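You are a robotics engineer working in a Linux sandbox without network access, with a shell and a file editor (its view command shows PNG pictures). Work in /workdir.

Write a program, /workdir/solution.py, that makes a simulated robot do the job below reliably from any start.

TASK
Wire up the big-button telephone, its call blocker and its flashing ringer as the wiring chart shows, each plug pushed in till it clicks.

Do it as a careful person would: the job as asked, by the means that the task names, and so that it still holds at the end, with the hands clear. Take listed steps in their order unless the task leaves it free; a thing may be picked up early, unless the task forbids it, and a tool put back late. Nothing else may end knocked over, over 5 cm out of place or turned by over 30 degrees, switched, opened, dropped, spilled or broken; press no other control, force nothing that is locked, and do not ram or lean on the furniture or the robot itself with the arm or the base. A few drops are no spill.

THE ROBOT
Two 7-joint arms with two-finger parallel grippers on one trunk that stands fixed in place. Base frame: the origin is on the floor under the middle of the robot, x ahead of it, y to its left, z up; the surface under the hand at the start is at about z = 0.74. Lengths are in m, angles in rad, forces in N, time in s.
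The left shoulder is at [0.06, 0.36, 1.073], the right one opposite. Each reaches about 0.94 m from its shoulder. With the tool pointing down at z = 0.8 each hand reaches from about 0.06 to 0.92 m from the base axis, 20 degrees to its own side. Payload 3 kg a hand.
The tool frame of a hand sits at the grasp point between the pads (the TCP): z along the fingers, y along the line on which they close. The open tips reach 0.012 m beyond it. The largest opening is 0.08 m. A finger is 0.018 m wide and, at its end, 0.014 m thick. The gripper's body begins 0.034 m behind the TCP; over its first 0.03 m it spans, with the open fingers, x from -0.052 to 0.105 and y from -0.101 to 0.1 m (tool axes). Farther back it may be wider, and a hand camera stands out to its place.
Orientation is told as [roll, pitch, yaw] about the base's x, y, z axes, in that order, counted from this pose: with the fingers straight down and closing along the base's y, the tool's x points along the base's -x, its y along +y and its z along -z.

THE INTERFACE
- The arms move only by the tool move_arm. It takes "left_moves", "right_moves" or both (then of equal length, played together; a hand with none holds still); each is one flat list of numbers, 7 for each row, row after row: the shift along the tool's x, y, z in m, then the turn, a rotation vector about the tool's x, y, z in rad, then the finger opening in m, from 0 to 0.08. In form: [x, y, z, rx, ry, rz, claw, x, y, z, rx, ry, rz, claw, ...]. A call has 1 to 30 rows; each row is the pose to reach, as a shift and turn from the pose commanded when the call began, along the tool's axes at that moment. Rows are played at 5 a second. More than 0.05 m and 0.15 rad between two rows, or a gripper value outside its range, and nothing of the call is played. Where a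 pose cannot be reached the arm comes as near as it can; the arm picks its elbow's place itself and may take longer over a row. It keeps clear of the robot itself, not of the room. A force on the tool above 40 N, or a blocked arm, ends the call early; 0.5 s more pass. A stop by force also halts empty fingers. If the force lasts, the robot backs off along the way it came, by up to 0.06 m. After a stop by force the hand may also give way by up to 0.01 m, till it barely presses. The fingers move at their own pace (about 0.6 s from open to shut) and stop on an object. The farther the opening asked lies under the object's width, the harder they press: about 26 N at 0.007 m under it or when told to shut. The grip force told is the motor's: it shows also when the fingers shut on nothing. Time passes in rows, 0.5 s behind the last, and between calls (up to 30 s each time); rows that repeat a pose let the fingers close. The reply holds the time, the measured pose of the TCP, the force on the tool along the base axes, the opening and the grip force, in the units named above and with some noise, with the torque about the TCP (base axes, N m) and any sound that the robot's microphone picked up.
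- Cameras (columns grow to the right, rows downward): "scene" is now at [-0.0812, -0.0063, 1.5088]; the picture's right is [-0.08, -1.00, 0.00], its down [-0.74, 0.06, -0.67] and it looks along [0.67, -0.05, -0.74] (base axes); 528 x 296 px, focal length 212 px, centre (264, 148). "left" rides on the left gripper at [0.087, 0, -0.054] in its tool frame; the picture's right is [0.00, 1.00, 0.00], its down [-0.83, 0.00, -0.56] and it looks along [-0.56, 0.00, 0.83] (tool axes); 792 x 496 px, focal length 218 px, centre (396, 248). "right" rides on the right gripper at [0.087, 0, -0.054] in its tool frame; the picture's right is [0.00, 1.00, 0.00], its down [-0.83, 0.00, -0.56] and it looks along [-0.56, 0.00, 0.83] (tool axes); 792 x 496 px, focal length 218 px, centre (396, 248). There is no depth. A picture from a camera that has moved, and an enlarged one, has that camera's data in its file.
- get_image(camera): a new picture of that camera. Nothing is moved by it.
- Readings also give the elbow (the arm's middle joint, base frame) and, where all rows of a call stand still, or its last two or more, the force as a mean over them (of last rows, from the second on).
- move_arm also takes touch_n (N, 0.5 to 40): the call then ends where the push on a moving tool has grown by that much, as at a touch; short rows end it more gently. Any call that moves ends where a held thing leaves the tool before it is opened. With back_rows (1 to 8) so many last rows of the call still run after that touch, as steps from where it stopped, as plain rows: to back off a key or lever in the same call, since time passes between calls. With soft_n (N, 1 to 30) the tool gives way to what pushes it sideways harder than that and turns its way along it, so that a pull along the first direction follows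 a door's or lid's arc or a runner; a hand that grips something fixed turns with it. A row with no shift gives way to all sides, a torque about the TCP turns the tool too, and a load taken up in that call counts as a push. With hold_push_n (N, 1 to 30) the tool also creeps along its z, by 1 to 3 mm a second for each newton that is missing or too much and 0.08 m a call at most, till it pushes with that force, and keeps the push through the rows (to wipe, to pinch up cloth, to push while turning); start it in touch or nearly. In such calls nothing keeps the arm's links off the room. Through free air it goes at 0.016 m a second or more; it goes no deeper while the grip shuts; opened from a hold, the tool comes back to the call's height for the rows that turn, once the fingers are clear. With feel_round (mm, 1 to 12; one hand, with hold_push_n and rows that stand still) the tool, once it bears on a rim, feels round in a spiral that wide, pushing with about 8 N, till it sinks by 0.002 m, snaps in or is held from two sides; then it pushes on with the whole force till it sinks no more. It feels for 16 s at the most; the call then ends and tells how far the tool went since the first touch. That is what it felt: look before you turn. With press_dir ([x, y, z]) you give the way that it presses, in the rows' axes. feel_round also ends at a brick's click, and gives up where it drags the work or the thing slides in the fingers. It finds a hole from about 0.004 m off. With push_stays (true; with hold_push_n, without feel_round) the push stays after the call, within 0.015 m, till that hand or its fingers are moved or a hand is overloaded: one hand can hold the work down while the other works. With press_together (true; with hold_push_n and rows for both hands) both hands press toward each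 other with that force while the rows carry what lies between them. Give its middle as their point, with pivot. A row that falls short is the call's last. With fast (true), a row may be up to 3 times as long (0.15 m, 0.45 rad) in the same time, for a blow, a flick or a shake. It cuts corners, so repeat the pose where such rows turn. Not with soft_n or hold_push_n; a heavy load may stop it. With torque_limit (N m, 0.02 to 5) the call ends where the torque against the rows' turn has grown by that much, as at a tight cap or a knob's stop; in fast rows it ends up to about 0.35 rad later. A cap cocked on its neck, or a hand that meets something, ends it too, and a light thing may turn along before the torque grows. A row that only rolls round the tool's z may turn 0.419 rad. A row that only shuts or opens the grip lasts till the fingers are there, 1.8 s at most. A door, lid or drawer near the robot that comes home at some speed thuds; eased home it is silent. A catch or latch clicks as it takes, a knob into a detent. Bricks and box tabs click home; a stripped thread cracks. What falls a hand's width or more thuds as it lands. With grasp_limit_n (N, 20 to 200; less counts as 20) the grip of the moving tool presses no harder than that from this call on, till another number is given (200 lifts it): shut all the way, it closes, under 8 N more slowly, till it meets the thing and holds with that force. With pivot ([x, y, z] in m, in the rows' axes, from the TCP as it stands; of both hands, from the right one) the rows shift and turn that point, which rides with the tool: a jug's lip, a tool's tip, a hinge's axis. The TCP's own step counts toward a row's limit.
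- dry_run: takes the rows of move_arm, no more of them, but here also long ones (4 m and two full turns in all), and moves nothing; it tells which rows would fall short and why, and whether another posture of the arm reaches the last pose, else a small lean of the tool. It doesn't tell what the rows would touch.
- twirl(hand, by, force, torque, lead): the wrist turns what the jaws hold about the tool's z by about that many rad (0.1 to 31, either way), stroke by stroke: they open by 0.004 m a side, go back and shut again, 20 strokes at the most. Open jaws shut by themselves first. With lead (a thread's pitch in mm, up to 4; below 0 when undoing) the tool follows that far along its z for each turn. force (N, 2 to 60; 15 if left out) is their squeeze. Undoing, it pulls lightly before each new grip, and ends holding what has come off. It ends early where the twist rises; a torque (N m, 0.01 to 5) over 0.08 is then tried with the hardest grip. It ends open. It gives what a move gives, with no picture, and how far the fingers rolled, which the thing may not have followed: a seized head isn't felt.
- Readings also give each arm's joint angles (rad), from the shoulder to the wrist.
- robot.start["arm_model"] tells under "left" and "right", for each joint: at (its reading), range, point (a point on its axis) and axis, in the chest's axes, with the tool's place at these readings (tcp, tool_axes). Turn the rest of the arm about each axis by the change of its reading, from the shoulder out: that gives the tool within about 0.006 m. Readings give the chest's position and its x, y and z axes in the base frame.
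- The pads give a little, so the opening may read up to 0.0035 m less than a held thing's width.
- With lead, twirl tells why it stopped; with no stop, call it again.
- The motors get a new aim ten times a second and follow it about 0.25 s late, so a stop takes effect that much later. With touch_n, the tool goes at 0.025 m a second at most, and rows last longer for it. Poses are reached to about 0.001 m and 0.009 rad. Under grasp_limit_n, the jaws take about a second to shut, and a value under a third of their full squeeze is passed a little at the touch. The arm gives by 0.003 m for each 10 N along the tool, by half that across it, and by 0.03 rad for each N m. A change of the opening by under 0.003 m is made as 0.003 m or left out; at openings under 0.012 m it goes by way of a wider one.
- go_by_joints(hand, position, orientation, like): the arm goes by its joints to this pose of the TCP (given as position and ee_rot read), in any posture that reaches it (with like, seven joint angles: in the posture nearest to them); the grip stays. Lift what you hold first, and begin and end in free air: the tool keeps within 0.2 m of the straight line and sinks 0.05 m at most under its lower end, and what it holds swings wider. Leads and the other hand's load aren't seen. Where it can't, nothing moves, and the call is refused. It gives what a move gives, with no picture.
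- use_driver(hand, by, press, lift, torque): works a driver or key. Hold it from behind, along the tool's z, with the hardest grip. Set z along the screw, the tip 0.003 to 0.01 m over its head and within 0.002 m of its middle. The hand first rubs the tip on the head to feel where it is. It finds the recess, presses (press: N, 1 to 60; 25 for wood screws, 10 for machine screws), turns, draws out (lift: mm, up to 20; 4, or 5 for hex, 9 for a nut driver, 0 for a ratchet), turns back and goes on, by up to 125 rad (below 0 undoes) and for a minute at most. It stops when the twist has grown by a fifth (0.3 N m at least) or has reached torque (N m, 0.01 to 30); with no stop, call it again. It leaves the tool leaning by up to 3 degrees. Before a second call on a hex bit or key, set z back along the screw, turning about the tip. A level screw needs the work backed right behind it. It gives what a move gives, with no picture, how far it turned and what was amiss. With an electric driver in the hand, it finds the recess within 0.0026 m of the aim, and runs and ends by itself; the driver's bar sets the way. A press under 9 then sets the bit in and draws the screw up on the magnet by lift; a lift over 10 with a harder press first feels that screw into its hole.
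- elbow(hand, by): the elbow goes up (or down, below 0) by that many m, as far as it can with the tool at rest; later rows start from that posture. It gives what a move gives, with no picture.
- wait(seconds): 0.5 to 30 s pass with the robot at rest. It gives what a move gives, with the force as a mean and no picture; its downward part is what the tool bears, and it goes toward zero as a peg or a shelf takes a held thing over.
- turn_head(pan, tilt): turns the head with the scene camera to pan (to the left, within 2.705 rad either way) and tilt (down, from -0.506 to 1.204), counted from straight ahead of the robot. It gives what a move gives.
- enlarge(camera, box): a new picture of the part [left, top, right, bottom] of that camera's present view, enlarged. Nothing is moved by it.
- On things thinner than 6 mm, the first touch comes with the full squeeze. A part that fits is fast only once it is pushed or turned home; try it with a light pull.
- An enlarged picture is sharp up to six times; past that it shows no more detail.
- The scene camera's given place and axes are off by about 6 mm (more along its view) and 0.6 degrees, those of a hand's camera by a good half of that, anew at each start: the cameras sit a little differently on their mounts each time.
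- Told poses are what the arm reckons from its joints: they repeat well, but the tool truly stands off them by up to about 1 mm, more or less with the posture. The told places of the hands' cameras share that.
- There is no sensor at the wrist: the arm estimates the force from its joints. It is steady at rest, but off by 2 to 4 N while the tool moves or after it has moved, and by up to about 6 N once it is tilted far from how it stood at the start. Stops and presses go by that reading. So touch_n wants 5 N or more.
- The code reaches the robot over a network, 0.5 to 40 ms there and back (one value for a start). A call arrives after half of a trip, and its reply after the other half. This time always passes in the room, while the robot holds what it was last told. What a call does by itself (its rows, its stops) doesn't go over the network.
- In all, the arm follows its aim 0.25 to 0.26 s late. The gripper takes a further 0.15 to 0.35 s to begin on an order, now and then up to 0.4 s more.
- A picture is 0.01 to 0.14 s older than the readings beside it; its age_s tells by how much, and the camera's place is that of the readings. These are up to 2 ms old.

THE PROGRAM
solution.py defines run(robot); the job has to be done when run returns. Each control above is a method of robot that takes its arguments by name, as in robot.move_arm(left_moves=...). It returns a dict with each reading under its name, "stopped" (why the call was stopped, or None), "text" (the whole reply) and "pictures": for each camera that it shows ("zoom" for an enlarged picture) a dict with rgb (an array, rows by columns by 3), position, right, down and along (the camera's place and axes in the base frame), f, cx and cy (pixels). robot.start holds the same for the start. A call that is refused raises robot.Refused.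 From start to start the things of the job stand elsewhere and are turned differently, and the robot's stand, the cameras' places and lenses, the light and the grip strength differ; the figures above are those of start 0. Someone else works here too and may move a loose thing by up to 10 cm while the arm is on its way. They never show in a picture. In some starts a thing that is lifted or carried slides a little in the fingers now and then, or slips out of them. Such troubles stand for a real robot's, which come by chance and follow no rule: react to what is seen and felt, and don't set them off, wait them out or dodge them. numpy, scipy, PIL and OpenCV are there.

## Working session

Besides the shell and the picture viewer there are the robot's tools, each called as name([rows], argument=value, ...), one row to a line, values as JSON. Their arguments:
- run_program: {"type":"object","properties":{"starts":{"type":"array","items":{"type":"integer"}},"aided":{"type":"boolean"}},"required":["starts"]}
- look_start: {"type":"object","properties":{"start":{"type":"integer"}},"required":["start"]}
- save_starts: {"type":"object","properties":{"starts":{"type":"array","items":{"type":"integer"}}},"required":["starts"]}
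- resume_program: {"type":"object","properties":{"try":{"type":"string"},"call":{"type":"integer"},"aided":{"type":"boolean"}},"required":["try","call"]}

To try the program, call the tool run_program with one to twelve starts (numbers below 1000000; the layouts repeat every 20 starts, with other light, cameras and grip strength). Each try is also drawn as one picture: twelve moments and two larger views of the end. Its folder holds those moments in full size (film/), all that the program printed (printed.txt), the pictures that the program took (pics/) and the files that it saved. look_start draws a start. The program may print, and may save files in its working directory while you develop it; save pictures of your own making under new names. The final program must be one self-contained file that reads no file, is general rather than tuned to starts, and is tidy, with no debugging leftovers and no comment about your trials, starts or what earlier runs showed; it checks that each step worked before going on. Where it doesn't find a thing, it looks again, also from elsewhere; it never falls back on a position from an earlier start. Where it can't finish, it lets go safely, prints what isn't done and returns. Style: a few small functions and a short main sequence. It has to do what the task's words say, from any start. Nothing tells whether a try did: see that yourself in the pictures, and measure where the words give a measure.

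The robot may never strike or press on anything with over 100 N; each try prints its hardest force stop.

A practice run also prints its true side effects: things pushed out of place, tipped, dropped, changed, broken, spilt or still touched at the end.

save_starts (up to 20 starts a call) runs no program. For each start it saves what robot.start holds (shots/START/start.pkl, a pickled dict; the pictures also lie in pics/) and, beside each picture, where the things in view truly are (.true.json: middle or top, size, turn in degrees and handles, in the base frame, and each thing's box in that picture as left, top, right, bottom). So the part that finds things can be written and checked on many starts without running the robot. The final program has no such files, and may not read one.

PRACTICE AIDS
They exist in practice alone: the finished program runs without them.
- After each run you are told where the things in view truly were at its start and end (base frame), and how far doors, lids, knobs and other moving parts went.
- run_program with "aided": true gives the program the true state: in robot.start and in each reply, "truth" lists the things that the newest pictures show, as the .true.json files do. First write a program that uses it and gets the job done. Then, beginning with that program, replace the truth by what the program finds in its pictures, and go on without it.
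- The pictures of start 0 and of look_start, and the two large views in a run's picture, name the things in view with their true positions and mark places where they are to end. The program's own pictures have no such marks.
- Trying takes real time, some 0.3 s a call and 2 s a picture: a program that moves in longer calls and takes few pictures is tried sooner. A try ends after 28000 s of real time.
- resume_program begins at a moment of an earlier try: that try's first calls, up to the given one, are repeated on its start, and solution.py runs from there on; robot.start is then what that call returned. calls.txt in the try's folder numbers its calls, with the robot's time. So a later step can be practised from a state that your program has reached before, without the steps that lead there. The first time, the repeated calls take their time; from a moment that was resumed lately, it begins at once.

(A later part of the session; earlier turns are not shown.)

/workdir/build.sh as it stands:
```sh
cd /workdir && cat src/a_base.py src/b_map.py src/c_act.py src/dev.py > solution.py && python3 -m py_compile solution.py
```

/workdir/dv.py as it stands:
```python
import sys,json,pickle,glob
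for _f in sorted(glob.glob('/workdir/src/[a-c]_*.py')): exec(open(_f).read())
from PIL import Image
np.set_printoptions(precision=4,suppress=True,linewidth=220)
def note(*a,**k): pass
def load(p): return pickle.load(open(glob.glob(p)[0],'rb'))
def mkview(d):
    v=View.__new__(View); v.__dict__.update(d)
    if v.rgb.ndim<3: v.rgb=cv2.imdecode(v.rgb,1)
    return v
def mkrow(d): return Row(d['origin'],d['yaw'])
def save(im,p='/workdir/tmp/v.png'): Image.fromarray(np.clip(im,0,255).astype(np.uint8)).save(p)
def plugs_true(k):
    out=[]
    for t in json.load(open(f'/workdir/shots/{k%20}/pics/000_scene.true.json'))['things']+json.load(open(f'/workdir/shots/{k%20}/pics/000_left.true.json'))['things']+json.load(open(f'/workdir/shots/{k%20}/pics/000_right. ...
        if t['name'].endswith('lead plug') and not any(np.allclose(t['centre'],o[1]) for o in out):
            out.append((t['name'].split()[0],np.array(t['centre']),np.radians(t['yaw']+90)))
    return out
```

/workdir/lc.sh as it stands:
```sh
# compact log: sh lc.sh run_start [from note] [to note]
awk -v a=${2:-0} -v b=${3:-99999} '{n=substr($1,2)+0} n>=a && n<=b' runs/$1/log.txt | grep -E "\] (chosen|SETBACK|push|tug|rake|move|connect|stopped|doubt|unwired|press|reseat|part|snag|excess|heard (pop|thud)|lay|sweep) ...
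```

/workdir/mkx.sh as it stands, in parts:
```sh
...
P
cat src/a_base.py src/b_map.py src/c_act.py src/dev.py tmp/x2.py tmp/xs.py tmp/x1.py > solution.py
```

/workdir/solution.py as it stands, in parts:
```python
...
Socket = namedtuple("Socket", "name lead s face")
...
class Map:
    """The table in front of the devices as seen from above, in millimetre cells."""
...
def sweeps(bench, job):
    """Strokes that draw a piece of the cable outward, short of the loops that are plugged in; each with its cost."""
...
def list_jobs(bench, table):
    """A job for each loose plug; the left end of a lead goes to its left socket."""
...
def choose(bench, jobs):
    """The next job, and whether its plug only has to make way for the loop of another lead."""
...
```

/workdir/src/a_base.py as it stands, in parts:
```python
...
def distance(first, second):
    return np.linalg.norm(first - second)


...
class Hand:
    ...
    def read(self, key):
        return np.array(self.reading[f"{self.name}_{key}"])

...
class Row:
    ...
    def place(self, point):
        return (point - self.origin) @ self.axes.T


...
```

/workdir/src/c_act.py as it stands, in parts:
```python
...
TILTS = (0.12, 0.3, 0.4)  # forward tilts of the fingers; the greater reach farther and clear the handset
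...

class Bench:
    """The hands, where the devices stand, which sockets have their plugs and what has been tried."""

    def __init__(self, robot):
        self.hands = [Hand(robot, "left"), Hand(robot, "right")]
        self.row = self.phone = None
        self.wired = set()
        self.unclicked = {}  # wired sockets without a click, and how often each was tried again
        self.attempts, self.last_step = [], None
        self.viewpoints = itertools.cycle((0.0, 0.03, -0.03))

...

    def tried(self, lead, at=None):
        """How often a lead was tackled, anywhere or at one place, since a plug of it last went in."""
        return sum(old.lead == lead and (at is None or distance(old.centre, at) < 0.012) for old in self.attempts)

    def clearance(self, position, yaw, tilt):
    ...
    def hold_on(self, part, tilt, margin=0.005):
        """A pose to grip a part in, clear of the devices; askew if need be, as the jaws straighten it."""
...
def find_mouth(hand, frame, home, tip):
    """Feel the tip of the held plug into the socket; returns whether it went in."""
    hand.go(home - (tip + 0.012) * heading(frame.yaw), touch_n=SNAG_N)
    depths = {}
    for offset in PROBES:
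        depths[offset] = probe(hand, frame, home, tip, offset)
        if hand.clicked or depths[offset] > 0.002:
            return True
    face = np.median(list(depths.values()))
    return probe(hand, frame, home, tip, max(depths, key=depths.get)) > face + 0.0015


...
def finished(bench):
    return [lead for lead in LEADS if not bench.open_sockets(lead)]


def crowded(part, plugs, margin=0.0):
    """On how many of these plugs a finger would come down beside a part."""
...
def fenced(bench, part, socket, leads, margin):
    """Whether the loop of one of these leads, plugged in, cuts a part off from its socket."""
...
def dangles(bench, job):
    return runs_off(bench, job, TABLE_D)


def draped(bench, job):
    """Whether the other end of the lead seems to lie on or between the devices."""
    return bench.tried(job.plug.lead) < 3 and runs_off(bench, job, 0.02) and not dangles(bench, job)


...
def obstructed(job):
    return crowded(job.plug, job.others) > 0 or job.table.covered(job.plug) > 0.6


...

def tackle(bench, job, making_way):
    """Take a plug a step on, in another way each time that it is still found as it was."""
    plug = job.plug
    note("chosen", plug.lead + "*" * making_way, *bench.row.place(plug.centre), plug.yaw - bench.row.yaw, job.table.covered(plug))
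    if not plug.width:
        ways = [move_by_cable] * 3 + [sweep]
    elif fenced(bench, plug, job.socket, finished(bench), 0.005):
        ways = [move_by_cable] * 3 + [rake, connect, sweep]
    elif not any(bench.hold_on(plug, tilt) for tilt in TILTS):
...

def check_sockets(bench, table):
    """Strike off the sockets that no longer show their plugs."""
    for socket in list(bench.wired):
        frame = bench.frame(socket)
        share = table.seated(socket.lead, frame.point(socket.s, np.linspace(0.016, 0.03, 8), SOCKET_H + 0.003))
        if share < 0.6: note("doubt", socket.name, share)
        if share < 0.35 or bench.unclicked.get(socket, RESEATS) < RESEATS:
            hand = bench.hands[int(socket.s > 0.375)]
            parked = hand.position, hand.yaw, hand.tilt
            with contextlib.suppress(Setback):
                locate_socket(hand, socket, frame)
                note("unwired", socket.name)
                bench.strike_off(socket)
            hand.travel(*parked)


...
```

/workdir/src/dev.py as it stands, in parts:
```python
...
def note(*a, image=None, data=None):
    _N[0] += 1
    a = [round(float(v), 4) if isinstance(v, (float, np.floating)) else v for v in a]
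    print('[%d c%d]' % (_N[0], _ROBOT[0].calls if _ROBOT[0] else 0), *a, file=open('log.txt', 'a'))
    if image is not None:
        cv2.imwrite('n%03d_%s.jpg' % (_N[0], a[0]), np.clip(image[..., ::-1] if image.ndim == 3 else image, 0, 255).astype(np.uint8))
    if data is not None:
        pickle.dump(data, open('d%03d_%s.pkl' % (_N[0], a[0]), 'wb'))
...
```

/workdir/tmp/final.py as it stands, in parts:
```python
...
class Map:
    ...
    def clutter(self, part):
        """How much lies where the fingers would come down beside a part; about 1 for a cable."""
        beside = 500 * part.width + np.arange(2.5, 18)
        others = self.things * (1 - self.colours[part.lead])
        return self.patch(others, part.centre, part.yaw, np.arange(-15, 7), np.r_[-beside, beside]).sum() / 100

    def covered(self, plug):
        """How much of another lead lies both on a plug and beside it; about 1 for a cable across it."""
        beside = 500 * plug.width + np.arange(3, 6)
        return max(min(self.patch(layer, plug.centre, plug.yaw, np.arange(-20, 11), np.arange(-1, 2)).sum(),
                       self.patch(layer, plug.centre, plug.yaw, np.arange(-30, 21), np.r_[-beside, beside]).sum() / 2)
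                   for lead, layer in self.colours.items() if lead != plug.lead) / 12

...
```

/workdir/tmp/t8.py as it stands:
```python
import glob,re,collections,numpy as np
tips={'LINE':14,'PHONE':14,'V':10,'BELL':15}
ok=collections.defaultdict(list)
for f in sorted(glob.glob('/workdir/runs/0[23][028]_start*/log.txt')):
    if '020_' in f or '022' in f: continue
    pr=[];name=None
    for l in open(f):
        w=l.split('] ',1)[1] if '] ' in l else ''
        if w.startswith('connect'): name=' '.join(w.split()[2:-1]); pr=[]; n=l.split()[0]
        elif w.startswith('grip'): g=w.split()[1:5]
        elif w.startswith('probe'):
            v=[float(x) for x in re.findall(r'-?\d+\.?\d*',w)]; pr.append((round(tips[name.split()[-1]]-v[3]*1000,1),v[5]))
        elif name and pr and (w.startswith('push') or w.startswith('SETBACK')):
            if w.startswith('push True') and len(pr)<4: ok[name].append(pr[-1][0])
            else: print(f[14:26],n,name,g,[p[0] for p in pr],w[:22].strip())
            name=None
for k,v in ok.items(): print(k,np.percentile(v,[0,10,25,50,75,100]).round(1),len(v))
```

```bash
cd /workdir && sed -i "s/name=' '.join(w.split()\[2:-1\])/name=re.sub(r' -?[0-9]+[.].*','',' '.join(w.split()[2:]))/" tmp/t8.py && python3 tmp/t8.py
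```

```text
028_start1/l [179 power block 9 V ['-0.0008', '0.0', '0.0109', '40.7'] [0.6, -0.3, -0.3, 2.2] push True 0 -0.0375 [
028_start17/ [60 call blocker LINE ['0.0002', '0.0', '0.0141', '42.8'] [8.4] push False 2 -0.0387 [
028_start18/ [110 telephone BELL ['0.0002', '0.0', '0.0112', '23.0'] [9.7] push False 2 -0.0112 [
028_start19/ [97 telephone BELL ['-0.0002', '-0.25', '0.0113', '25.0'] [10.7] push False 1 0.0001 [
028_start7/l [48 call blocker LINE ['-0.0006', '0.0', '0.0148', '38.1'] [5.6] push False 2 -0.0407 [
028_start7/l [276 call blocker LINE ['-0.0004', '0.0', '0.0148', '38.1'] [2.2] push False 2 -0.042 [-
028_start8/l [174 telephone LINE ['0.0002', '0.0', '0.0144', '34.8'] [3.1] push False 2 -0.0239 [
030_start103 [73 call blocker 6 V ['0.0034', '-0.5', '0.0106', '42.7'] [1.3, -1.9, -1.2, 0.2, -0.7, -2.5, -2.6, -2.5, -2.8, 0.9] push True 0 -0.0372 [
030_start103 [148 telephone BELL ['-0.001', '0.0', '0.011', '42.9'] [2.3] push False 2 -0.0149 [
030_start103 [198 telephone LINE ['0.0025', '0.0', '0.0141', '43.2'] [5.5] push False 2 -0.0268 [
030_start106 [172 telephone LINE ['0.0041', '0.0', '0.014', '41.7'] [1.9, 0.2, 12.1] push False 2 -0.0195 [
030_start107 [112 power block 6 V ['0.0044', '0.5', '0.0112', '38.0'] [2.9] push False 2 -0.0377 [
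030_start107 [155 telephone BELL ['-0.0005', '0.0', '0.0112', '38.4'] [7.5] push False 2 -0.0113 [
030_start108 [136 telephone LINE ['-0.0', '0.0', '0.014', '38.3'] [9.5] push False 2 -0.0172 [
030_start110 [102 flashing ringer BELL ['0.0001', '0.0', '0.011', '31.7'] [5.7] push False 2 -0.0266 [
030_start112 [100 telephone BELL ['-0.0001', '-0.25', '0.0113', '33.2'] [9.5] push False 2 -0.0163 [
030_start117 [97 call blocker 6 V ['-0.0002', '0.0', '0.0108', '40.0'] [-3.8, -7.3, -6.2, -6.1, -7.1, -7.1, -7.5, -7.5, -7.2, -7.2] SETBACK the plug did n
032_start121 [63 call blocker 6 V ['-0.0004', '0.0', '0.011', '30.4'] [1.7, 1.4, 1.5, 1.6, 1.6, 1.5, 1.6, 1.4, 4.9] push True 0 -0.0299 [
032_start123 [108 telephone BELL ['-0.0002', '0.0', '0.0112', '40.4'] [9.7] push False 2 -0.0125 [
032_start124 [183 call blocker PHONE ['0.0001', '0.0', '0.0144', '25.0'] [2.4] push False 2 -0.0232 [
032_start125 [87 power block 6 V ['0.003', '0.0', '0.0108', '43.3'] [1.3, -0.2, 1.2, 1.5, 0.8, -0.4, -0.5, -0.6, -0.5, 1.4] push True 0 -0.0354 [
032_start125 [151 telephone BELL ['-0.0', '0.0', '0.0112', '43.2'] [1.6, 2.6] push False 2 -0.037 [-
032_start129 [12 power block 6 V ['0.0034', '0.25', '0.011', '42.2'] [0.0, -1.3, 0.2, -0.8, 2.1] push True 0 -0.0372 [
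032_start129 [122 telephone LINE ['0.0003', '0.0', '0.0144', '41.9'] [2.3] push False 2 -0.0326 [
032_start138 [79 power block 6 V ['0.0008', '0.0', '0.0112', '32.1'] [1.1, 1.3, 1.1, 1.2, 1.2, 4.5] push True 0 -0.0369 [
032_start138 [102 telephone BELL ['0.0006', '0.0', '0.0109', '32.1'] [2.0, 1.0, 10.6] push False 2 -0.0149 [
032_start139 [104 telephone BELL ['0.0002', '-0.25', '0.0112', '30.3'] [10.9] push False 2 -0.0026 [
032_start139 [124 call blocker PHONE ['0.002', '0.0', '0.0143', '30.4'] [1.1, -5.2, -0.5, -2.2, -5.5, -5.4, -5.7, -5.6, -5.6, 0.8] push True 0 -0.0348 [
line terminal LINE [ 2.9  6.4  7.6  8.4  8.8 10.4] 36
call blocker LINE [ 3.1  4.2  7.4  9.   9.6 10.8] 34
call blocker 6 V [2.4 3.1 3.9 4.5 5.7 7.4] 34
power block 6 V [2.1 2.7 3.1 3.9 5.  6.6] 32
flashing ringer BELL [ 5.6  7.4  8.8  9.5 10.1 11.9] 35
telephone BELL [ 3.3  7.1  9.   9.7 10.4 12.5] 29
call blocker PHONE [ 2.1  7.5  8.2  8.8  9.6 10.7] 35
telephone LINE [ 4.   7.6  8.2  9.1  9.6 10.4] 32
flashing ringer 9 V [2.  2.4 3.2 4.4 5.3 7. ] 36
power block 9 V [2.1 2.6 3.1 4.6 5.4 7. ] 34
```

```bash
cd /workdir && python3 - <<'P'
p='src/c_act.py'; t=open(p).read()
old=t[t.index('def tackle(bench'):t.index('def check_sockets')]
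new='''def ways_for(bench, job):
    """The ways that suit how a plug lies, the best first; one that is named twice gets twice the tries."""
    plug = job.plug
    if not plug.width:
        return [move_by_cable] * 3 + [sweep]
    if fenced(bench, plug, job.socket, finished(bench), 0.005):
        return [move_by_cable] * 3 + [rake, connect, sweep]
    if not any(bench.hold_on(plug, tilt) for tilt in TILTS):
        return [rake, rake, move_by_cable, sweep]
    if dangles(bench, job):
        return [separate] * crowded(plug, job.others) + [connect, connect, move_by_cable]
    if crowded(plug, job.others):
        return [separate, separate, move_by_body, move_by_cable, rake]
    if obstructed(job) and bench.last_step != (move_by_body, plug.lead):
        return [move_by_body, move_by_cable, connect, rake]
    if draped(bench, job) or job.table.clutter(plug) > 0.6 and bench.tried(plug.lead) < 4:
        return [move_by_body, connect]
    return [connect, move_by_body, move_by_cable, rake]


def tackle(bench, job, making_way):
    """Take a plug a step on, in the way that has been tried least, above all where it lies now."""
    plug = job.plug
    note("chosen", plug.lead + "*" * making_way, *bench.row.place(plug.centre), plug.yaw - bench.row.yaw, job.table.covered(plug))
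    ways = [way for way in ways_for(bench, job) if not (making_way and way is connect)]
    wear = {way: (bench.tried(plug.lead, plug.centre, way) + bench.tried(plug.lead, way=way) // 4) // ways.count(way)
            for way in ways}
    bench.last_step = None
    for way in sorted(wear, key=wear.get):
        bench.attempts.append(Attempt(plug.lead, plug.centre, way))
        with contextlib.suppress(NoWay):
            way(bench, job)
            bench.last_step = way, plug.lead
            return
        bench.attempts.pop()
    bench.attempts.append(Attempt(plug.lead, plug.centre))


'''
t=t.replace(old,new)
t=t.replace('''    def tried(self, lead, at=None):
        """How often a lead was tackled, anywhere or at one place, since a plug of it last went in."""
        return sum(old.lead == lead and (at is None or distance(old.centre, at) < 0.012) for old in self.attempts)
''','''    def tried(self, lead, at=None, way=None):
        """How often a lead was tackled since a plug of it last went in: at all, at one place or in one way."""
        return sum(old.lead == lead and (at is None or distance(old.centre, at) < 0.012) and way in (None, old.way)
                   for old in self.attempts)
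''')
for v in ('piece','mover','part'):
    t=t.replace(f'bench.attempts.append({v}._replace(lead=None))',f'bench.attempts.append(Attempt(None, {v}.centre))')
t=t.replace('''

class Bench:''','''
Attempt = namedtuple("Attempt", "lead centre way", defaults=[None])  # without a lead: a spot that the fingers went for


class Bench:''',1)
t=t.replace("if hand.clicked or depths[offset] > 0.002:","if hand.clicked or depths[offset] > tip / 2 - 0.003:")
open(p,'w').write(t)
P
grep -n "attempts\|Attempt" src/c_act.py; sed -n 1,16p src/c_act.py; sh lc.sh 032_start137; sh lc.sh 032_start133
```

```text
16:Attempt = namedtuple("Attempt", "lead centre way", defaults=[None])  # without a lead: a spot that the fingers went for
27:        self.attempts, self.last_step = [], None
56:                   for old in self.attempts)
301:        bench.attempts = [old for old in bench.attempts if old.lead != socket.lead]
402:            bench.attempts.append(Attempt(None, piece.centre))
431:            bench.attempts.append(Attempt(None, mover.centre))
464:                bench.attempts.append(Attempt(None, part.centre))
626:        bench.attempts.append(Attempt(plug.lead, plug.centre, way))
631:        bench.attempts.pop()
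632:    bench.attempts.append(Attempt(plug.lead, plug.centre))


# ---------------------------------------------------------------- the bench

TILTS = (0.12, 0.3, 0.4)  # forward tilts of the fingers; the greater reach farther and clear the handset
HOLD_BACK = 0.005  # the TCP grips this far behind the middle of a plug's body
LANE_D, CARRY_H = 0.115, 0.065
DRAG_TILT, PARTING = 0.4, 0.03
RESEATS, MAX_STEPS = 3, 70
PROBES = [(0, 0), (0, -2.2), (0, 2.2), (-2, 0), (2, 0), (0, -4.4), (0, 4.4), (0, 6.6), (0, -6.6)]  # mm aside, up
GRIPPER = np.array([(x, y, -0.034) for x in (-0.018, 0.018) for y in np.arange(-0.1, 0.101, 0.005)]
                   + [(x, y, z) for x, z in ((-0.052, -0.046), (0.087, -0.041)) for y in (-0.018, 0, 0.018)]
                   + [(x, y, z) for x in (-0.009, 0.009) for y, z in
                      ((-0.026, 0.012), (0, 0.012), (0.026, 0.012), (-0.045, -0.012), (0.045, -0.012))])

Attempt = namedtuple("Attempt", "lead centre way", defaults=[None])  # without a lead: a spot that the fingers went for

[11c30] black .457 .110 -0.7 |part blue .0 .4
[17c52] black .456 .11 -0.7 |connect l power block 6 V .12 |OK
[29c101] white* .057 .155 1.5 |move .488 [.057 .155] [.057 .196] .0
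[35c127] red* .048 .096 1.4 |move 1.409 [.048 .096] [.123 .142] .0
[41c153] grey .076 .059 1.0 |connect l line terminal LINE .12 |SETBACK the grey lead lies too near to the dev
[50c173] grey .072 .059 1.0 |move .408 [.072 .059] [.022 .106 ] .0
[57c202] grey .017 .103 1.0 |connect l line terminal LINE .12 |OK
[70c249] grey .225 .171 -1.8 |move .889 [.225 .171] [.225 .124 ] .5
[76c275] grey .227 .124 -1.3 |connect l call blocker LINE .12 |OK
[89c321] red* .122 .138 1.2 |move 1.071 [.122 .138] [.172 .142] .0
[95c347] black .314 .315 3.2 |tug 4.928 [.311 .236] [.166 .180] 1.1
[101c373] black .228 .233 -2.3 |connect l call blocker 6 V .12 |OK
[113c425] red* .455 .043 -1.7 |rake |drag .000 True
[118c445] red* .450 .065 -1.8 |rake
[123c465] red* .427 .116 -2.1 |move 1.822 [.427 .116] [.502 .214 ] .5
[130c492] blue .785 .017 -1.3 |rake
[136c512] blue .483 .155 2.1 |connect r telephone BELL .3 |OK
[149c562] blue .778 .034 -0.7 |connect r flashing ringer BELL .12 |OK
[161c609] white .059 .198 1.6 |connect l call blocker PHONE .12 |OK |doubt call blocker PHONE .580
[174c656] white .566 .175 -1.5 |connect r telephone LINE .12 |OK |doubt call blocker PHONE .593
[187c703] red .488 .232 -2.3 |connect r flashing ringer 9 V .3 |OK |doubt call blocker PHONE .500
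[201c752] red .208 .040 1.6 |rake |snag stopped in row 2 ( [-.001 -.000 .015 ] [. |SETBACK the left hand did not arrive |doubt call blocker PHONE .587
[208c769] red .204 .041 1.6 |rake
[213c788] red .21 .04 1.6 |rake |snag stopped in row 2 ( [-.000 -.000 .014] [.6 |SETBACK the left hand did not arrive
[219c805] red .207 .04 1.6 |rake |doubt call blocker PHONE .446
[226c825] red .206 .04 1.6 |sweep -1.089 [.475 .08 ] .14 |doubt call blocker PHONE .560
[233c848] red .282 .077 0.7 |tug .944 [.303 .103] [.353 .114] .0 |doubt call blocker PHONE .510
[240c875] red .332 .09 0.5 |connect r power block 9 V .12 |OK |doubt call blocker PHONE .524

[11c30] grey -.01 .169 1.7 |connect l line terminal LINE .12 |OK
[23c81] grey .228 .146 -1.6 |part grey .0 -.4
[29c103] grey .228 .121 -1.4 |connect l call blocker LINE .12 |OK
[41c149] white* .231 .165 1.6 |move .401 [.231 .165] [.181 .16 ] .0
[47c176] black .367 .047 1.6 |rake |drag -.001 True
[52c197] black .368 .094 1.8 |part blue .0 .4
[58c219] black .370 .093 1.8 |move 1.055 [.370 .093] [.245 .124 ] -.5 |excess .006 |INWAY
[65c239] black .37 .093 1.8 |rake
[70c260] black .376 .126 1.9 |part blue .0 .4
[76c282] black .377 .126 1.9 |move .893 [.377 .126] [.327 .124 ] -.5
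[82c309] black .329 .123 1.5 |connect l call blocker 6 V .12 |OK
[94c357] black .435 .134 -1.4 |move .874 [.435 .134] [.410 .106 ] .5
[100c383] black .410 .106 -1.0 |connect l power block 6 V .12 |OK
[112c433] red* .672 .122 -1.2 |part white .0 .4
[118c455] red* .671 .123 -1.2 |tug .910 [.636 .136] [.686 .155 ] .0
[124c482] blue .703 .082 -1.4 |connect r flashing ringer BELL .12 |OK
[136c531] blue .444 .161 1.6 |connect r telephone BELL .3 |OK
[148c586] white .342 .113 2.3 |rake
[153c607] white .346 .16 2.4 |move 1.238 [.346 .16 ] [.296 .16 ] -1.1
[159c641] white .292 .160 1.9 |connect l call blocker PHONE .12 |OK
[171c689] white .587 .183 -1.6 |move .641 [.587 .183] [.562 .178] .0
[177c715] white .562 .177 -1.6 |move .540 [.562 .177] [.537 .214] .0
[184c742] white .536 .214 -1.5 |connect r telephone LINE .12 |OK
[196c789] red .729 .135 -1.5 |connect r flashing ringer 9 V .3 |OK
[208c837] red .207 .194 1.8 |connect l power block 9 V .12 |OK
```

```bash
cd /workdir && sh build.sh && python3 -c "import ast;ast.parse(open('solution.py').read())" && cp solution.py tmp/solution_033.py && cat > tmp/t9.py <<'P'
exec(open('/workdir/dv.py').read())
class H:
    name='left'
    def reaches(s,p): return False
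class B(Bench):
    def __init__(s): s.attempts=[]; s.last_step=None; s.hands=[H(),H()]
for a in sys.argv[1:]:
    r,n=a.split(':')
    views,row,phone,wired=load(f'/workdir/runs/{r}/d{int(n):03d}_survey.pkl'); b=B(); b.row=mkrow(row); b.phone=mkrow(phone); b.wired={Socket(*w) for w in wired}
    m=Map([mkview(v) for v in views],b.row,b.phone); J=list_jobs(b,m)
    for i in range(2): tackle(b,*choose(b,J))
    list(sweeps(b,J[0]))
    print(b.attempts)
P
python3 tmp/t9.py 032_start124:10 032_start124:78 032_start124:116
```

```text
Traceback (most recent call last):
  File "/workdir/tmp/t9.py", line 11, in <module>
    for i in range(2): tackle(b,*choose(b,J))
                       ~~~~~~^^^^^^^^^^^^^^^^
  File "<string>", line 628, in tackle
  File "<string>", line 377, in rake
  File "<string>", line 213, in drag
  File "<string>", line 136, in touch_down
AttributeError: 'H' object has no attribute 'travel'
```

run_program(starts=[140,143,144,146,147,148,150,151,152,154,156,157])

```text
start 140: the program ran to its end; ended at 1378 s after 954 calls; force stops 0; side effects: none; picture: runs/033_start140/film.png
truly, at the start (base frame, m): grey telephone lead middle [0.569, 0.105, 0.743]; grey lead plug middle [0.603, 0.254, 0.746], turned -13.0 degrees; grey lead plug middle [0.533, -0.043, 0.746], turned 167.0 degrees; white telephone lead middle [0.474, -0.033, 0.743]; white lead plug middle [0.468, 0.223, 0.746], turned -6.0 degrees; white lead plug middle [0.467, -0.289, 0.746], turned 180.0 degrees; blue telephone lead middle [0.486, -0.252, 0.743]; blue lead plug middle [0.493, -0.083, 0.746], turned -2.0 degrees; blue lead plug middle [0.48, -0.42, 0.746], turned 178.0 degrees; black telephone lead middle [0.569, -0.119, 0.743]; black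 lead plug middle [0.576, 0.038, 0.746], turned -3.0 degrees; black lead plug middle [0.562, -0.275, 0.746], turned 177.0 degrees; red telephone lead middle [0.462, 0.01, 0.744]; red lead plug middle [0.517, 0.309, 0.746], turned -2.0 degrees; red lead plug middle [0.404, -0.29, 0.746], turned 169.0 degrees; big-button telephone handset middle [0.714, -0.301, 0.815], turned -92.0 degrees
truly, at the end (base frame, m): grey telephone lead middle [0.542, 0.219, 0.759]; grey lead plug middle [0.625, 0.273, 0.77], turned -93.0 degrees; grey lead plug middle [0.622, 0.168, 0.77], turned -92.0 degrees; white telephone lead middle [0.517, -0.043, 0.753]; white lead plug middle [0.62, 0.122, 0.77], turned -91.0 degrees; white lead plug middle [0.61, -0.192, 0.77], turned -91.0 degrees; blue telephone lead middle [0.519, -0.352, 0.756]; blue lead plug middle [0.608, -0.282, 0.77], turned -92.0 degrees; blue lead plug middle [0.603, -0.419, 0.77], turned -92.0 degrees; black telephone lead middle [0.533, 0.024, 0.756]; black lead plug middle [0.616, 0.077, 0.77], turned -92.0 degrees; black lead plug middle [0.614, -0.019, 0.771], turned -91.0 degrees; red telephone lead middle [0.495, -0.263, 0.751]; red lead plug middle [0.612, -0.066, 0.77], turned -91.0 degrees; red lead plug middle [0.599, -0.475, 0.77], turned -92.0 degrees; big-button telephone handset middle [0.715, -0.301, 0.815], turned -92.0 degrees
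Done: all ten plugs have clicked in.

start 143: the program ran to its end; ended at 1203 s after 811 calls; force stops 0; side effects: none; picture: runs/033_start143/film.png
truly, at the start (base frame, m): grey telephone lead middle [0.624, 0.117, 0.743]; grey lead plug middle [0.615, 0.27, 0.746], turned 3.0 degrees; grey lead plug middle [0.631, -0.036, 0.746], turned -177.0 degrees; white telephone lead middle [0.663, -0.158, 0.744]; white lead plug middle [0.693, 0.095, 0.746], turned 3.0 degrees; white lead plug middle [0.646, -0.411, 0.75], turned -175.0 degrees; blue telephone lead middle [0.638, -0.349, 0.743]; blue lead plug middle [0.609, -0.183, 0.746], turned 10.0 degrees; blue lead plug middle [0.665, -0.516, 0.746], turned -172.0 degrees; black telephone lead middle [0.685, -0.196, 0.773]; black lead plug middle [0.655, -0.058, 0.746], turned -4.0 degrees; black lead plug middle [0.791, -0.284, 0.804], turned -112.0 degrees; red telephone lead middle [0.571, -0.038, 0.743]; red lead plug middle [0.564, 0.268, 0.746], turned 1.0 degrees; red lead plug middle [0.578, -0.344, 0.746], turned -179.0 degrees; big-button telephone handset middle [0.791, -0.322, 0.815], turned -104.0 degrees
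truly, at the end (base frame, m): grey telephone lead middle [0.684, 0.213, 0.76]; grey lead plug middle [0.771, 0.261, 0.77], turned -96.0 degrees; grey lead plug middle [0.76, 0.158, 0.77], turned -96.0 degrees; white telephone lead middle [0.632, -0.045, 0.752]; white lead plug middle [0.756, 0.112, 0.77], turned -95.0 degrees; white lead plug middle [0.72, -0.219, 0.77], turned -97.0 degrees; blue telephone lead middle [0.617, -0.367, 0.756]; blue lead plug middle [0.712, -0.308, 0.77], turned -97.0 degrees; blue lead plug middle [0.697, -0.427, 0.77], turned -96.0 degrees; black telephone lead middle [0.66, 0.018, 0.76]; black lead plug middle [0.748, 0.067, 0.77], turned -96.0 degrees; black lead plug middle [0.738, -0.028, 0.77], turned -96.0 degrees; red telephone lead middle [0.589, -0.27, 0.751]; red lead plug middle [0.733, -0.076, 0.77], turned -96.0 degrees; red lead plug middle [0.69, -0.482, 0.77], turned -97.0 degrees; big-button telephone handset middle [0.816, -0.335, 0.815], turned -96.0 degrees
Done: all ten plugs have clicked in.

start 144: the program ran to its end; ended at 1468 s after 978 calls; force stops 0; side effects: none; picture: runs/033_start144/film.png
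truly, at the start (base frame, m): grey telephone lead middle [0.628, 0.294, 0.743]; grey lead plug middle [0.614, 0.447, 0.746], turned 5.0 degrees; grey lead plug middle [0.64, 0.142, 0.746], turned -175.0 degrees; white telephone lead middle [0.595, 0.042, 0.743]; white lead plug middle [0.596, 0.3, 0.746], turned 1.0 degrees; white lead plug middle [0.593, -0.215, 0.746], turned 180.0 degrees; blue telephone lead middle [0.632, -0.188, 0.744]; blue lead plug middle [0.675, -0.025, 0.746], turned -20.0 degrees; blue lead plug middle [0.62, -0.354, 0.746], turned -176.0 degrees; black telephone lead middle [0.587, -0.073, 0.747]; black lead plug middle [0.455, -0.02, 0.72], turned 81.0 degrees; black lead plug middle [0.68, -0.188, 0.746], turned -165.0 degrees; red telephone lead middle [0.599, -0.027, 0.744]; red lead plug middle [0.541, 0.272, 0.746], turned 12.0 degrees; red lead plug middle [0.676, -0.318, 0.746], turned -160.0 degrees; big-button telephone handset middle [0.827, -0.158, 0.815], turned -86.0 degrees
truly, at the end (base frame, m): grey telephone lead middle [0.624, 0.343, 0.759]; grey lead plug middle [0.701, 0.407, 0.77], turned -88.0 degrees; grey lead plug middle [0.707, 0.302, 0.771], turned -87.0 degrees; white telephone lead middle [0.61, 0.087, 0.753]; white lead plug middle [0.711, 0.256, 0.77], turned -86.0 degrees; white lead plug middle [0.73, -0.057, 0.77], turned -86.0 degrees; blue telephone lead middle [0.653, -0.225, 0.758]; blue lead plug middle [0.735, -0.146, 0.77], turned -87.0 degrees; blue lead plug middle [0.743, -0.285, 0.77], turned -87.0 degrees; black telephone lead middle [0.641, 0.176, 0.76]; black lead plug middle [0.711, 0.211, 0.77], turned -78.0 degrees; black lead plug middle [0.716, 0.116, 0.77], turned 92.0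 degrees; red telephone lead middle [0.614, -0.13, 0.75]; red lead plug middle [0.72, 0.068, 0.77], turned -86.0 degrees; red lead plug middle [0.742, -0.341, 0.77], turned -86.0 degrees; big-button telephone handset middle [0.841, -0.155, 0.815], turned -87.0 degrees
Done: all ten plugs have clicked in.

start 146: the program ran to its end; ended at 1269 s after 869 calls; force stops 0; side effects: none; picture: runs/033_start146/film.png
truly, at the start (base frame, m): grey telephone lead middle [0.714, 0.154, 0.743]; grey lead plug middle [0.731, 0.307, 0.746], turned -7.0 degrees; grey lead plug middle [0.696, 0.003, 0.746], turned 173.0 degrees; white telephone lead middle [0.697, -0.129, 0.743]; white lead plug middle [0.651, 0.125, 0.746], turned 9.0 degrees; white lead plug middle [0.741, -0.383, 0.746], turned -170.0 degrees; blue telephone lead middle [0.652, -0.261, 0.743]; blue lead plug middle [0.613, -0.101, 0.746], turned 24.0 degrees; blue lead plug middle [0.647, -0.428, 0.746], turned 171.0 degrees; black telephone lead middle [0.73, -0.089, 0.743]; black lead plug middle [0.725, 0.067, 0.746], turned 1.0 degrees; black lead plug middle [0.733, -0.245, 0.746], turned -179.0 degrees; red telephone lead middle [0.587, -0.141, 0.743]; red lead plug middle [0.597, 0.165, 0.746], turned -2.0 degrees; red lead plug middle [0.576, -0.447, 0.746], turned 178.0 degrees; big-button telephone handset middle [0.864, -0.261, 0.815], turned -88.0 degrees
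truly, at the end (base frame, m): grey telephone lead middle [0.716, 0.253, 0.758]; grey lead plug middle [0.798, 0.307, 0.77], turned -93.0 degrees; grey lead plug middle [0.797, 0.203, 0.77], turned -92.0 degrees; white telephone lead middle [0.678, -0.005, 0.752]; white lead plug middle [0.795, 0.156, 0.77], turned -90.0 degrees; white lead plug middle [0.788, -0.148, 0.77], turned -89.0 degrees; blue telephone lead middle [0.698, -0.303, 0.757]; blue lead plug middle [0.786, -0.237, 0.77], turned -92.0 degrees; blue lead plug middle [0.78, -0.385, 0.77], turned -92.0 degrees; black telephone lead middle [0.708, 0.058, 0.756]; black lead plug middle [0.791, 0.111, 0.77], turned -92.0 degrees; black lead plug middle [0.789, 0.016, 0.77], turned -92.0 degrees; red telephone lead middle [0.66, -0.237, 0.751]; red lead plug middle [0.788, -0.032, 0.77], turned -92.0 degrees; red lead plug middle [0.777, -0.441, 0.77], turned -92.0 degrees; wiring chart middle [1.029, 0.178, 0.873], turned -79.0 degrees
Done: all ten plugs have clicked in.

start 147: the program ran to its end; ended at 1717 s after 1116 calls; force stops 3, the hardest at 52 N; side effects: none; picture: runs/033_start147/film.png
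truly, at the start (base frame, m): grey telephone lead middle [0.572, 0.19, 0.743]; grey lead plug middle [0.583, 0.343, 0.746], turned -4.0 degrees; grey lead plug middle [0.56, 0.038, 0.746], turned 176.0 degrees; white telephone lead middle [0.597, -0.035, 0.743]; white lead plug middle [0.634, 0.22, 0.746], turned -9.0 degrees; white lead plug middle [0.558, -0.29, 0.746], turned 173.0 degrees; blue telephone lead middle [0.594, -0.279, 0.743]; blue lead plug middle [0.6, -0.111, 0.746], turned -1.0 degrees; blue lead plug middle [0.592, -0.448, 0.746], turned 180.0 degrees; black telephone lead middle [0.63, -0.072, 0.743]; black lead plug middle [0.638, 0.084, 0.746], turned -3.0 degrees; black lead plug middle [0.62, -0.228, 0.746], turned 177.0 degrees; red telephone lead middle [0.544, -0.029, 0.744]; red lead plug middle [0.468, 0.267, 0.746], turned 15.0 degrees; red lead plug middle [0.625, -0.323, 0.746], turned -170.0 degrees; big-button telephone handset middle [0.774, -0.248, 0.815], turned -92.0 degrees
truly, at the end (base frame, m): grey telephone lead middle [0.586, 0.254, 0.756]; grey lead plug middle [0.654, 0.327, 0.77], turned -88.0 degrees; grey lead plug middle [0.658, 0.223, 0.77], turned -87.0 degrees; white telephone lead middle [0.565, 0.014, 0.755]; white lead plug middle [0.662, 0.177, 0.77], turned 93.0 degrees; white lead plug middle [0.68, -0.153, 0.77], turned 93.0 degrees; blue telephone lead middle [0.6, -0.314, 0.755]; blue lead plug middle [0.685, -0.243, 0.77], turned -87.0 degrees; blue lead plug middle [0.69, -0.364, 0.77], turned -87.0 degrees; black telephone lead middle [0.579, 0.073, 0.772]; black lead plug middle [0.66, 0.131, 0.769], turned -88.0 degrees; black lead plug middle [0.664, 0.037, 0.773], turned -91.0 degrees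; red telephone lead middle [0.557, -0.226, 0.751]; red lead plug middle [0.669, -0.012, 0.77], turned -87.0 degrees; red lead plug middle [0.69, -0.42, 0.77], turned -88.0 degrees; big-button telephone handset middle [0.792, -0.252, 0.815], turned -87.0 degrees
Done: all ten plugs have clicked in.

start 148: the program ran to its end; ended at 1141 s after 776 calls; force stops 0; side effects: none; picture: runs/033_start148/film.png
truly, at the start (base frame, m): grey telephone lead middle [0.548, 0.074, 0.743]; grey lead plug middle [0.539, 0.227, 0.746], turned 3.0 degrees; grey lead plug middle [0.553, -0.079, 0.746], turned -179.0 degrees; white telephone lead middle [0.576, -0.157, 0.743]; white lead plug middle [0.607, 0.091, 0.746], turned 6.0 degrees; white lead plug middle [0.527, -0.406, 0.746], turned 177.0 degrees; blue telephone lead middle [0.485, -0.391, 0.743]; blue lead plug middle [0.52, -0.226, 0.746], turned -12.0 degrees; blue lead plug middle [0.451, -0.556, 0.746], turned 168.0 degrees; black telephone lead middle [0.572, -0.156, 0.745]; black lead plug middle [0.567, 0.0, 0.746], turned 1.0 degrees; black lead plug middle [0.566, -0.312, 0.746], turned 174.0 degrees; red telephone lead middle [0.448, -0.092, 0.743]; red lead plug middle [0.481, 0.213, 0.746], turned -6.0 degrees; red lead plug middle [0.415, -0.396, 0.746], turned 174.0 degrees; big-button telephone handset middle [0.696, -0.342, 0.815], turned -90.0 degrees
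truly, at the end (base frame, m): grey telephone lead middle [0.562, 0.18, 0.76]; grey lead plug middle [0.648, 0.229, 0.77], turned -96.0 degrees; grey lead plug middle [0.639, 0.126, 0.77], turned -96.0 degrees; white telephone lead middle [0.508, -0.069, 0.752]; white lead plug middle [0.634, 0.079, 0.77], turned -94.0 degrees; white lead plug middle [0.608, -0.222, 0.77], turned -93.0 degrees; blue telephone lead middle [0.506, -0.382, 0.757]; blue lead plug middle [0.599, -0.311, 0.77], turned -95.0 degrees; blue lead plug middle [0.584, -0.46, 0.77], turned -95.0 degrees; black telephone lead middle [0.541, -0.013, 0.756]; black lead plug middle [0.629, 0.034, 0.77], turned -95.0 degrees; black lead plug middle [0.619, -0.061, 0.77], turned -94.0 degrees; red telephone lead middle [0.473, -0.305, 0.751]; red lead plug middle [0.614, -0.109, 0.77], turned -95.0 degrees; red lead plug middle [0.577, -0.516, 0.77], turned -96.0 degrees; wiring chart middle [0.87, 0.106, 0.873], turned -89.0 degrees
Done: all ten plugs have clicked in.

start 150: the program ran to its end; ended at 1034 s after 723 calls; force stops 0; side effects: none; picture: runs/033_start150/film.png
truly, at the start (base frame, m): grey telephone lead middle [0.69, 0.215, 0.743]; grey lead plug middle [0.708, 0.367, 0.746], turned -7.0 degrees; grey lead plug middle [0.67, 0.064, 0.746], turned 173.0 degrees; white telephone lead middle [0.635, -0.058, 0.743]; white lead plug middle [0.593, 0.197, 0.746], turned 9.0 degrees; white lead plug middle [0.676, -0.313, 0.746], turned -171.0 degrees; blue telephone lead middle [0.72, -0.21, 0.743]; blue lead plug middle [0.687, -0.045, 0.746], turned 11.0 degrees; blue lead plug middle [0.753, -0.375, 0.746], turned -169.0 degrees; black telephone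 lead middle [0.735, 0.038, 0.743]; black lead plug middle [0.737, 0.194, 0.746], turned -1.0 degrees; black lead plug middle [0.73, -0.118, 0.746], turned 179.0 degrees; red telephone lead middle [0.591, -0.028, 0.743]; red lead plug middle [0.562, 0.277, 0.746], turned 6.0 degrees; red lead plug middle [0.621, -0.333, 0.746], turned -174.0 degrees
truly, at the end (base frame, m): grey telephone lead middle [0.674, 0.297, 0.76]; grey lead plug middle [0.749, 0.362, 0.77], turned -85.0 degrees; grey lead plug middle [0.759, 0.258, 0.77], turned -84.0 degrees; white telephone lead middle [0.67, 0.037, 0.752]; white lead plug middle [0.763, 0.212, 0.77], turned -84.0 degrees; white lead plug middle [0.793, -0.113, 0.77], turned -85.0 degrees; blue telephone lead middle [0.721, -0.278, 0.756]; blue lead plug middle [0.802, -0.203, 0.77], turned -85.0 degrees; blue lead plug middle [0.813, -0.328, 0.77], turned -85.0 degrees; black telephone lead middle [0.688, 0.103, 0.757]; black lead plug middle [0.765, 0.166, 0.77], turned -85.0 degrees; black lead plug middle [0.774, 0.071, 0.77], turned -84.0 degrees; red telephone lead middle [0.675, -0.194, 0.751]; red lead plug middle [0.777, 0.024, 0.77], turned -85.0 degrees; red lead plug middle [0.815, -0.384, 0.77], turned -85.0 degrees; big-button telephone handset middle [0.91, -0.208, 0.815], turned -85.0 degrees
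Done: all ten plugs have clicked in.

start 151: the program ran to its end; ended at 1924 s after 1290 calls; force stops 0; side effects: none; picture: runs/033_start151/film.png
truly, at the start (base frame, m): grey telephone lead middle [0.62, 0.225, 0.743]; grey lead plug middle [0.595, 0.376, 0.746], turned 6.0 degrees; grey lead plug middle [0.653, 0.075, 0.746], turned -168.0 degrees; white telephone lead middle [0.569, 0.014, 0.743]; white lead plug middle [0.495, 0.261, 0.746], turned 12.0 degrees; white lead plug middle [0.651, -0.231, 0.746], turned -164.0 degrees; blue telephone lead middle [0.56, -0.165, 0.743]; blue lead plug middle [0.534, 0.001, 0.746], turned 14.0 degrees; blue lead plug middle [0.566, -0.333, 0.746], turned 179.0 degrees; black telephone lead middle [0.632, 0.021, 0.743]; black lead plug middle [0.633, 0.177, 0.746], turned -4.0 degrees; black lead plug middle [0.638, -0.135, 0.746], turned -178.0 degrees; red telephone lead middle [0.563, -0.03, 0.744]; red lead plug middle [0.596, 0.272, 0.746], turned -6.0 degrees; red lead plug middle [0.526, -0.332, 0.746], turned 177.0 degrees; big-button telephone handset middle [0.773, -0.114, 0.815], turned -87.0 degrees
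truly, at the end (base frame, m): grey telephone lead middle [0.559, 0.389, 0.756]; grey lead plug middle [0.637, 0.45, 0.77], turned -87.0 degrees; grey lead plug middle [0.643, 0.346, 0.77], turned -87.0 degrees; white telephone lead middle [0.494, -0.034, 0.747]; white lead plug middle [0.468, 0.205, 0.747], turned -58.0 degrees; white lead plug middle [0.656, -0.154, 0.748], turned -165.0 degrees; blue telephone lead middle [0.583, -0.183, 0.756]; blue lead plug middle [0.666, -0.105, 0.77], turned -87.0 degrees; blue lead plug middle [0.672, -0.241, 0.77], turned -87.0 degrees; black telephone lead middle [0.566, 0.195, 0.76]; black lead plug middle [0.646, 0.254, 0.77], turned -87.0 degrees; black lead plug middle [0.65, 0.159, 0.77], turned -87.0 degrees; red telephone lead middle [0.543, -0.082, 0.752]; red lead plug middle [0.653, 0.111, 0.77], turned 93.0 degrees; red lead plug middle [0.673, -0.297, 0.77], turned 92.0 degrees; big-button telephone handset middle [0.774, -0.114, 0.815], turned -87.0 degrees
Not done: the white lead is not plugged into call blocker PHONE.
Not done: the white lead is not plugged into telephone LINE.

start 152: the program ran to its end; ended at 1044 s after 741 calls; force stops 0; side effects: none; picture: runs/033_start152/film.png
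truly, at the start (base frame, m): grey telephone lead middle [0.695, 0.101, 0.743]; grey lead plug middle [0.681, 0.253, 0.746], turned 5.0 degrees; grey lead plug middle [0.708, -0.051, 0.746], turned -175.0 degrees; white telephone lead middle [0.737, -0.128, 0.743]; white lead plug middle [0.778, 0.121, 0.746], turned 4.0 degrees; white lead plug middle [0.689, -0.379, 0.746], turned 173.0 degrees; blue telephone lead middle [0.62, -0.339, 0.743]; blue lead plug middle [0.679, -0.182, 0.746], turned -14.0 degrees; blue lead plug middle [0.549, -0.492, 0.746], turned 157.0 degrees; black telephone lead middle [0.753, -0.135, 0.745]; black lead plug middle [0.744, 0.019, 0.746], turned 9.0 degrees; black lead plug middle [0.721, -0.286, 0.746], turned 158.0 degrees; red telephone lead middle [0.622, -0.248, 0.744]; red lead plug middle [0.599, 0.056, 0.746], turned 5.0 degrees; red lead plug middle [0.641, -0.551, 0.746], turned 172.0 degrees; big-button telephone handset middle [0.837, -0.334, 0.815], turned -100.0 degrees
truly, at the end (base frame, m): grey telephone lead middle [0.718, 0.198, 0.761]; grey lead plug middle [0.805, 0.247, 0.77], turned -95.0 degrees; grey lead plug middle [0.795, 0.143, 0.77], turned -96.0 degrees; white telephone lead middle [0.667, -0.054, 0.753]; white lead plug middle [0.791, 0.097, 0.77], turned -95.0 degrees; white lead plug middle [0.762, -0.224, 0.77], turned -97.0 degrees; blue telephone lead middle [0.661, -0.373, 0.756]; blue lead plug middle [0.754, -0.314, 0.77], turned -96.0 degrees; blue lead plug middle [0.741, -0.442, 0.77], turned -95.0 degrees; black telephone lead middle [0.697, 0.007, 0.756]; black lead plug middle [0.785, 0.052, 0.77], turned -96.0 degrees; black lead plug middle [0.775, -0.043, 0.77], turned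 -94.0 degrees; red telephone lead middle [0.634, -0.272, 0.751]; red lead plug middle [0.77, -0.09, 0.77], turned -95.0 degrees; red lead plug middle [0.733, -0.497, 0.77], turned -95.0 degrees; big-button telephone handset middle [0.858, -0.339, 0.815], turned -95.0 degrees
Done: all ten plugs have clicked in.

start 154: the program ran to its end; ended at 1500 s after 969 calls; force stops 0; side effects: none; picture: runs/033_start154/film.png
truly, at the start (base frame, m): grey telephone lead middle [0.703, 0.216, 0.743]; grey lead plug middle [0.731, 0.366, 0.746], turned -11.0 degrees; grey lead plug middle [0.673, 0.066, 0.746], turned 169.0 degrees; white telephone lead middle [0.655, 0.027, 0.743]; white lead plug middle [0.662, 0.285, 0.746], turned -2.0 degrees; white lead plug middle [0.646, -0.231, 0.746], turned 178.0 degrees; blue telephone lead middle [0.684, -0.248, 0.743]; blue lead plug middle [0.677, -0.079, 0.746], turned 2.0 degrees; blue lead plug middle [0.69, -0.416, 0.746], turned -178.0 degrees; black telephone lead middle [0.715, -0.024, 0.743]; black lead plug middle [0.719, 0.132, 0.746], turned -2.0 degrees; black lead plug middle [0.709, -0.18, 0.746], turned 178.0 degrees; red telephone lead middle [0.61, -0.035, 0.743]; red lead plug middle [0.585, 0.27, 0.746], turned 5.0 degrees; red lead plug middle [0.636, -0.34, 0.746], turned -175.0 degrees; big-button telephone handset middle [0.869, -0.231, 0.815], turned -90.0 degrees
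truly, at the end (base frame, m): grey telephone lead middle [0.706, 0.294, 0.761]; grey lead plug middle [0.788, 0.349, 0.77], turned -93.0 degrees; grey lead plug middle [0.786, 0.244, 0.77], turned -91.0 degrees; white telephone lead middle [0.671, 0.038, 0.752]; white lead plug middle [0.785, 0.198, 0.77], turned -90.0 degrees; white lead plug middle [0.777, -0.119, 0.77], turned -90.0 degrees; blue telephone lead middle [0.687, -0.279, 0.756]; blue lead plug middle [0.776, -0.209, 0.77], turned -92.0 degrees; blue lead plug middle [0.771, -0.344, 0.77], turned -92.0 degrees; black telephone lead middle [0.697, 0.105, 0.761]; black lead plug middle [0.781, 0.153, 0.77], turned 88.0 degrees; black lead plug middle [0.778, 0.057, 0.77], turned -90.0 degrees; red telephone lead middle [0.65, -0.195, 0.751]; red lead plug middle [0.777, 0.009, 0.77], turned -91.0 degrees; red lead plug middle [0.767, -0.399, 0.77], turned -92.0 degrees; big-button telephone handset middle [0.882, -0.226, 0.815], turned -91.0 degrees
Done: all ten plugs have clicked in.

start 156: the program ran to its end; ended at 1335 s after 896 calls; force stops 0; side effects: none; picture: runs/033_start156/film.png
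truly, at the start (base frame, m): grey telephone lead middle [0.572, 0.232, 0.743]; grey lead plug middle [0.607, 0.381, 0.746], turned -13.0 degrees; grey lead plug middle [0.536, 0.084, 0.746], turned 167.0 degrees; white telephone lead middle [0.46, -0.069, 0.743]; white lead plug middle [0.465, 0.189, 0.746], turned -1.0 degrees; white lead plug middle [0.453, -0.327, 0.746], turned 179.0 degrees; blue telephone lead middle [0.537, -0.214, 0.743]; blue lead plug middle [0.516, -0.047, 0.746], turned 7.0 degrees; blue lead plug middle [0.558, -0.382, 0.746], turned -173.0 degrees; black telephone lead middle [0.591, 0.071, 0.743]; black lead plug middle [0.608, 0.226, 0.746], turned -7.0 degrees; black lead plug middle [0.573, -0.085, 0.746], turned 173.0 degrees; red telephone lead middle [0.437, 0.052, 0.743]; red lead plug middle [0.462, 0.357, 0.746], turned -5.0 degrees; red lead plug middle [0.413, -0.253, 0.746], turned 175.0 degrees; big-button telephone handset middle [0.692, -0.175, 0.815], turned -98.0 degrees
truly, at the end (base frame, m): grey telephone lead middle [0.558, 0.352, 0.761]; grey lead plug middle [0.644, 0.403, 0.77], turned -95.0 degrees; grey lead plug middle [0.635, 0.299, 0.77], turned -95.0 degrees; white telephone lead middle [0.505, 0.106, 0.752]; white lead plug middle [0.631, 0.253, 0.77], turned -94.0 degrees; white lead plug middle [0.604, -0.058, 0.77], turned -97.0 degrees; blue telephone lead middle [0.503, -0.214, 0.757]; blue lead plug middle [0.591, -0.147, 0.77], turned -98.0 degrees; blue lead plug middle [0.587, -0.287, 0.77], turned -95.0 degrees; black telephone lead middle [0.538, 0.161, 0.757]; black lead plug middle [0.625, 0.207, 0.77], turned -95.0 degrees; black lead plug middle [0.617, 0.113, 0.77], turned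 -95.0 degrees; red telephone lead middle [0.475, -0.133, 0.751]; red lead plug middle [0.613, 0.065, 0.77], turned -95.0 degrees; red lead plug middle [0.581, -0.343, 0.77], turned -95.0 degrees; big-button telephone handset middle [0.696, -0.175, 0.815], turned -98.0 degrees
Done: all ten plugs have clicked in.

start 157: the program ran to its end; ended at 1359 s after 867 calls; force stops 1, the hardest at 40 N; side effects: none; picture: runs/033_start157/film.png
truly, at the start (base frame, m): grey telephone lead middle [0.577, 0.122, 0.745]; grey lead plug middle [0.663, 0.248, 0.746], turned -39.0 degrees; grey lead plug middle [0.519, -0.017, 0.746], turned 165.0 degrees; white telephone lead middle [0.505, 0.011, 0.743]; white lead plug middle [0.551, 0.264, 0.746], turned -8.0 degrees; white lead plug middle [0.474, -0.244, 0.746], turned 175.0 degrees; blue telephone lead middle [0.57, -0.318, 0.743]; blue lead plug middle [0.532, -0.154, 0.746], turned 14.0 degrees; blue lead plug middle [0.606, -0.483, 0.746], turned -167.0 degrees; black telephone lead middle [0.443, -0.068, 0.723]; black lead plug middle [0.382, -0.055, 0.612], turned -128.0 degrees; black lead plug middle [0.549, -0.143, 0.747], turned 49.0 degrees; red telephone lead middle [0.543, -0.013, 0.746]; red lead plug middle [0.615, 0.267, 0.746], turned -16.0 degrees; red lead plug middle [0.545, -0.296, 0.746], turned 170.0 degrees; big-button telephone handset middle [0.742, -0.278, 0.815], turned -96.0 degrees
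truly, at the end (base frame, m): grey telephone lead middle [0.61, 0.252, 0.761]; grey lead plug middle [0.697, 0.3, 0.77], turned -96.0 degrees; grey lead plug middle [0.686, 0.197, 0.771], turned -96.0 degrees; white telephone lead middle [0.578, -0.006, 0.756]; white lead plug middle [0.679, 0.15, 0.77], turned -94.0 degrees; white lead plug middle [0.647, -0.163, 0.77], turned -96.0 degrees; blue telephone lead middle [0.544, -0.315, 0.755]; blue lead plug middle [0.637, -0.252, 0.77], turned -96.0 degrees; blue lead plug middle [0.623, -0.388, 0.77], turned -96.0 degrees; black telephone lead middle [0.59, 0.046, 0.757]; black lead plug middle [0.673, 0.105, 0.769], turned 81.0 degrees; black lead plug middle [0.663, 0.011, 0.77], turned 84.0 degrees; red telephone lead middle [0.56, -0.196, 0.755]; red lead plug middle [0.658, -0.037, 0.77], turned 84.0 degrees; red lead plug middle [0.615, -0.443, 0.77], turned 82.0 degrees; big-button telephone handset middle [0.743, -0.278, 0.815], turned -96.0 degrees
Done: all ten plugs have clicked in.
```

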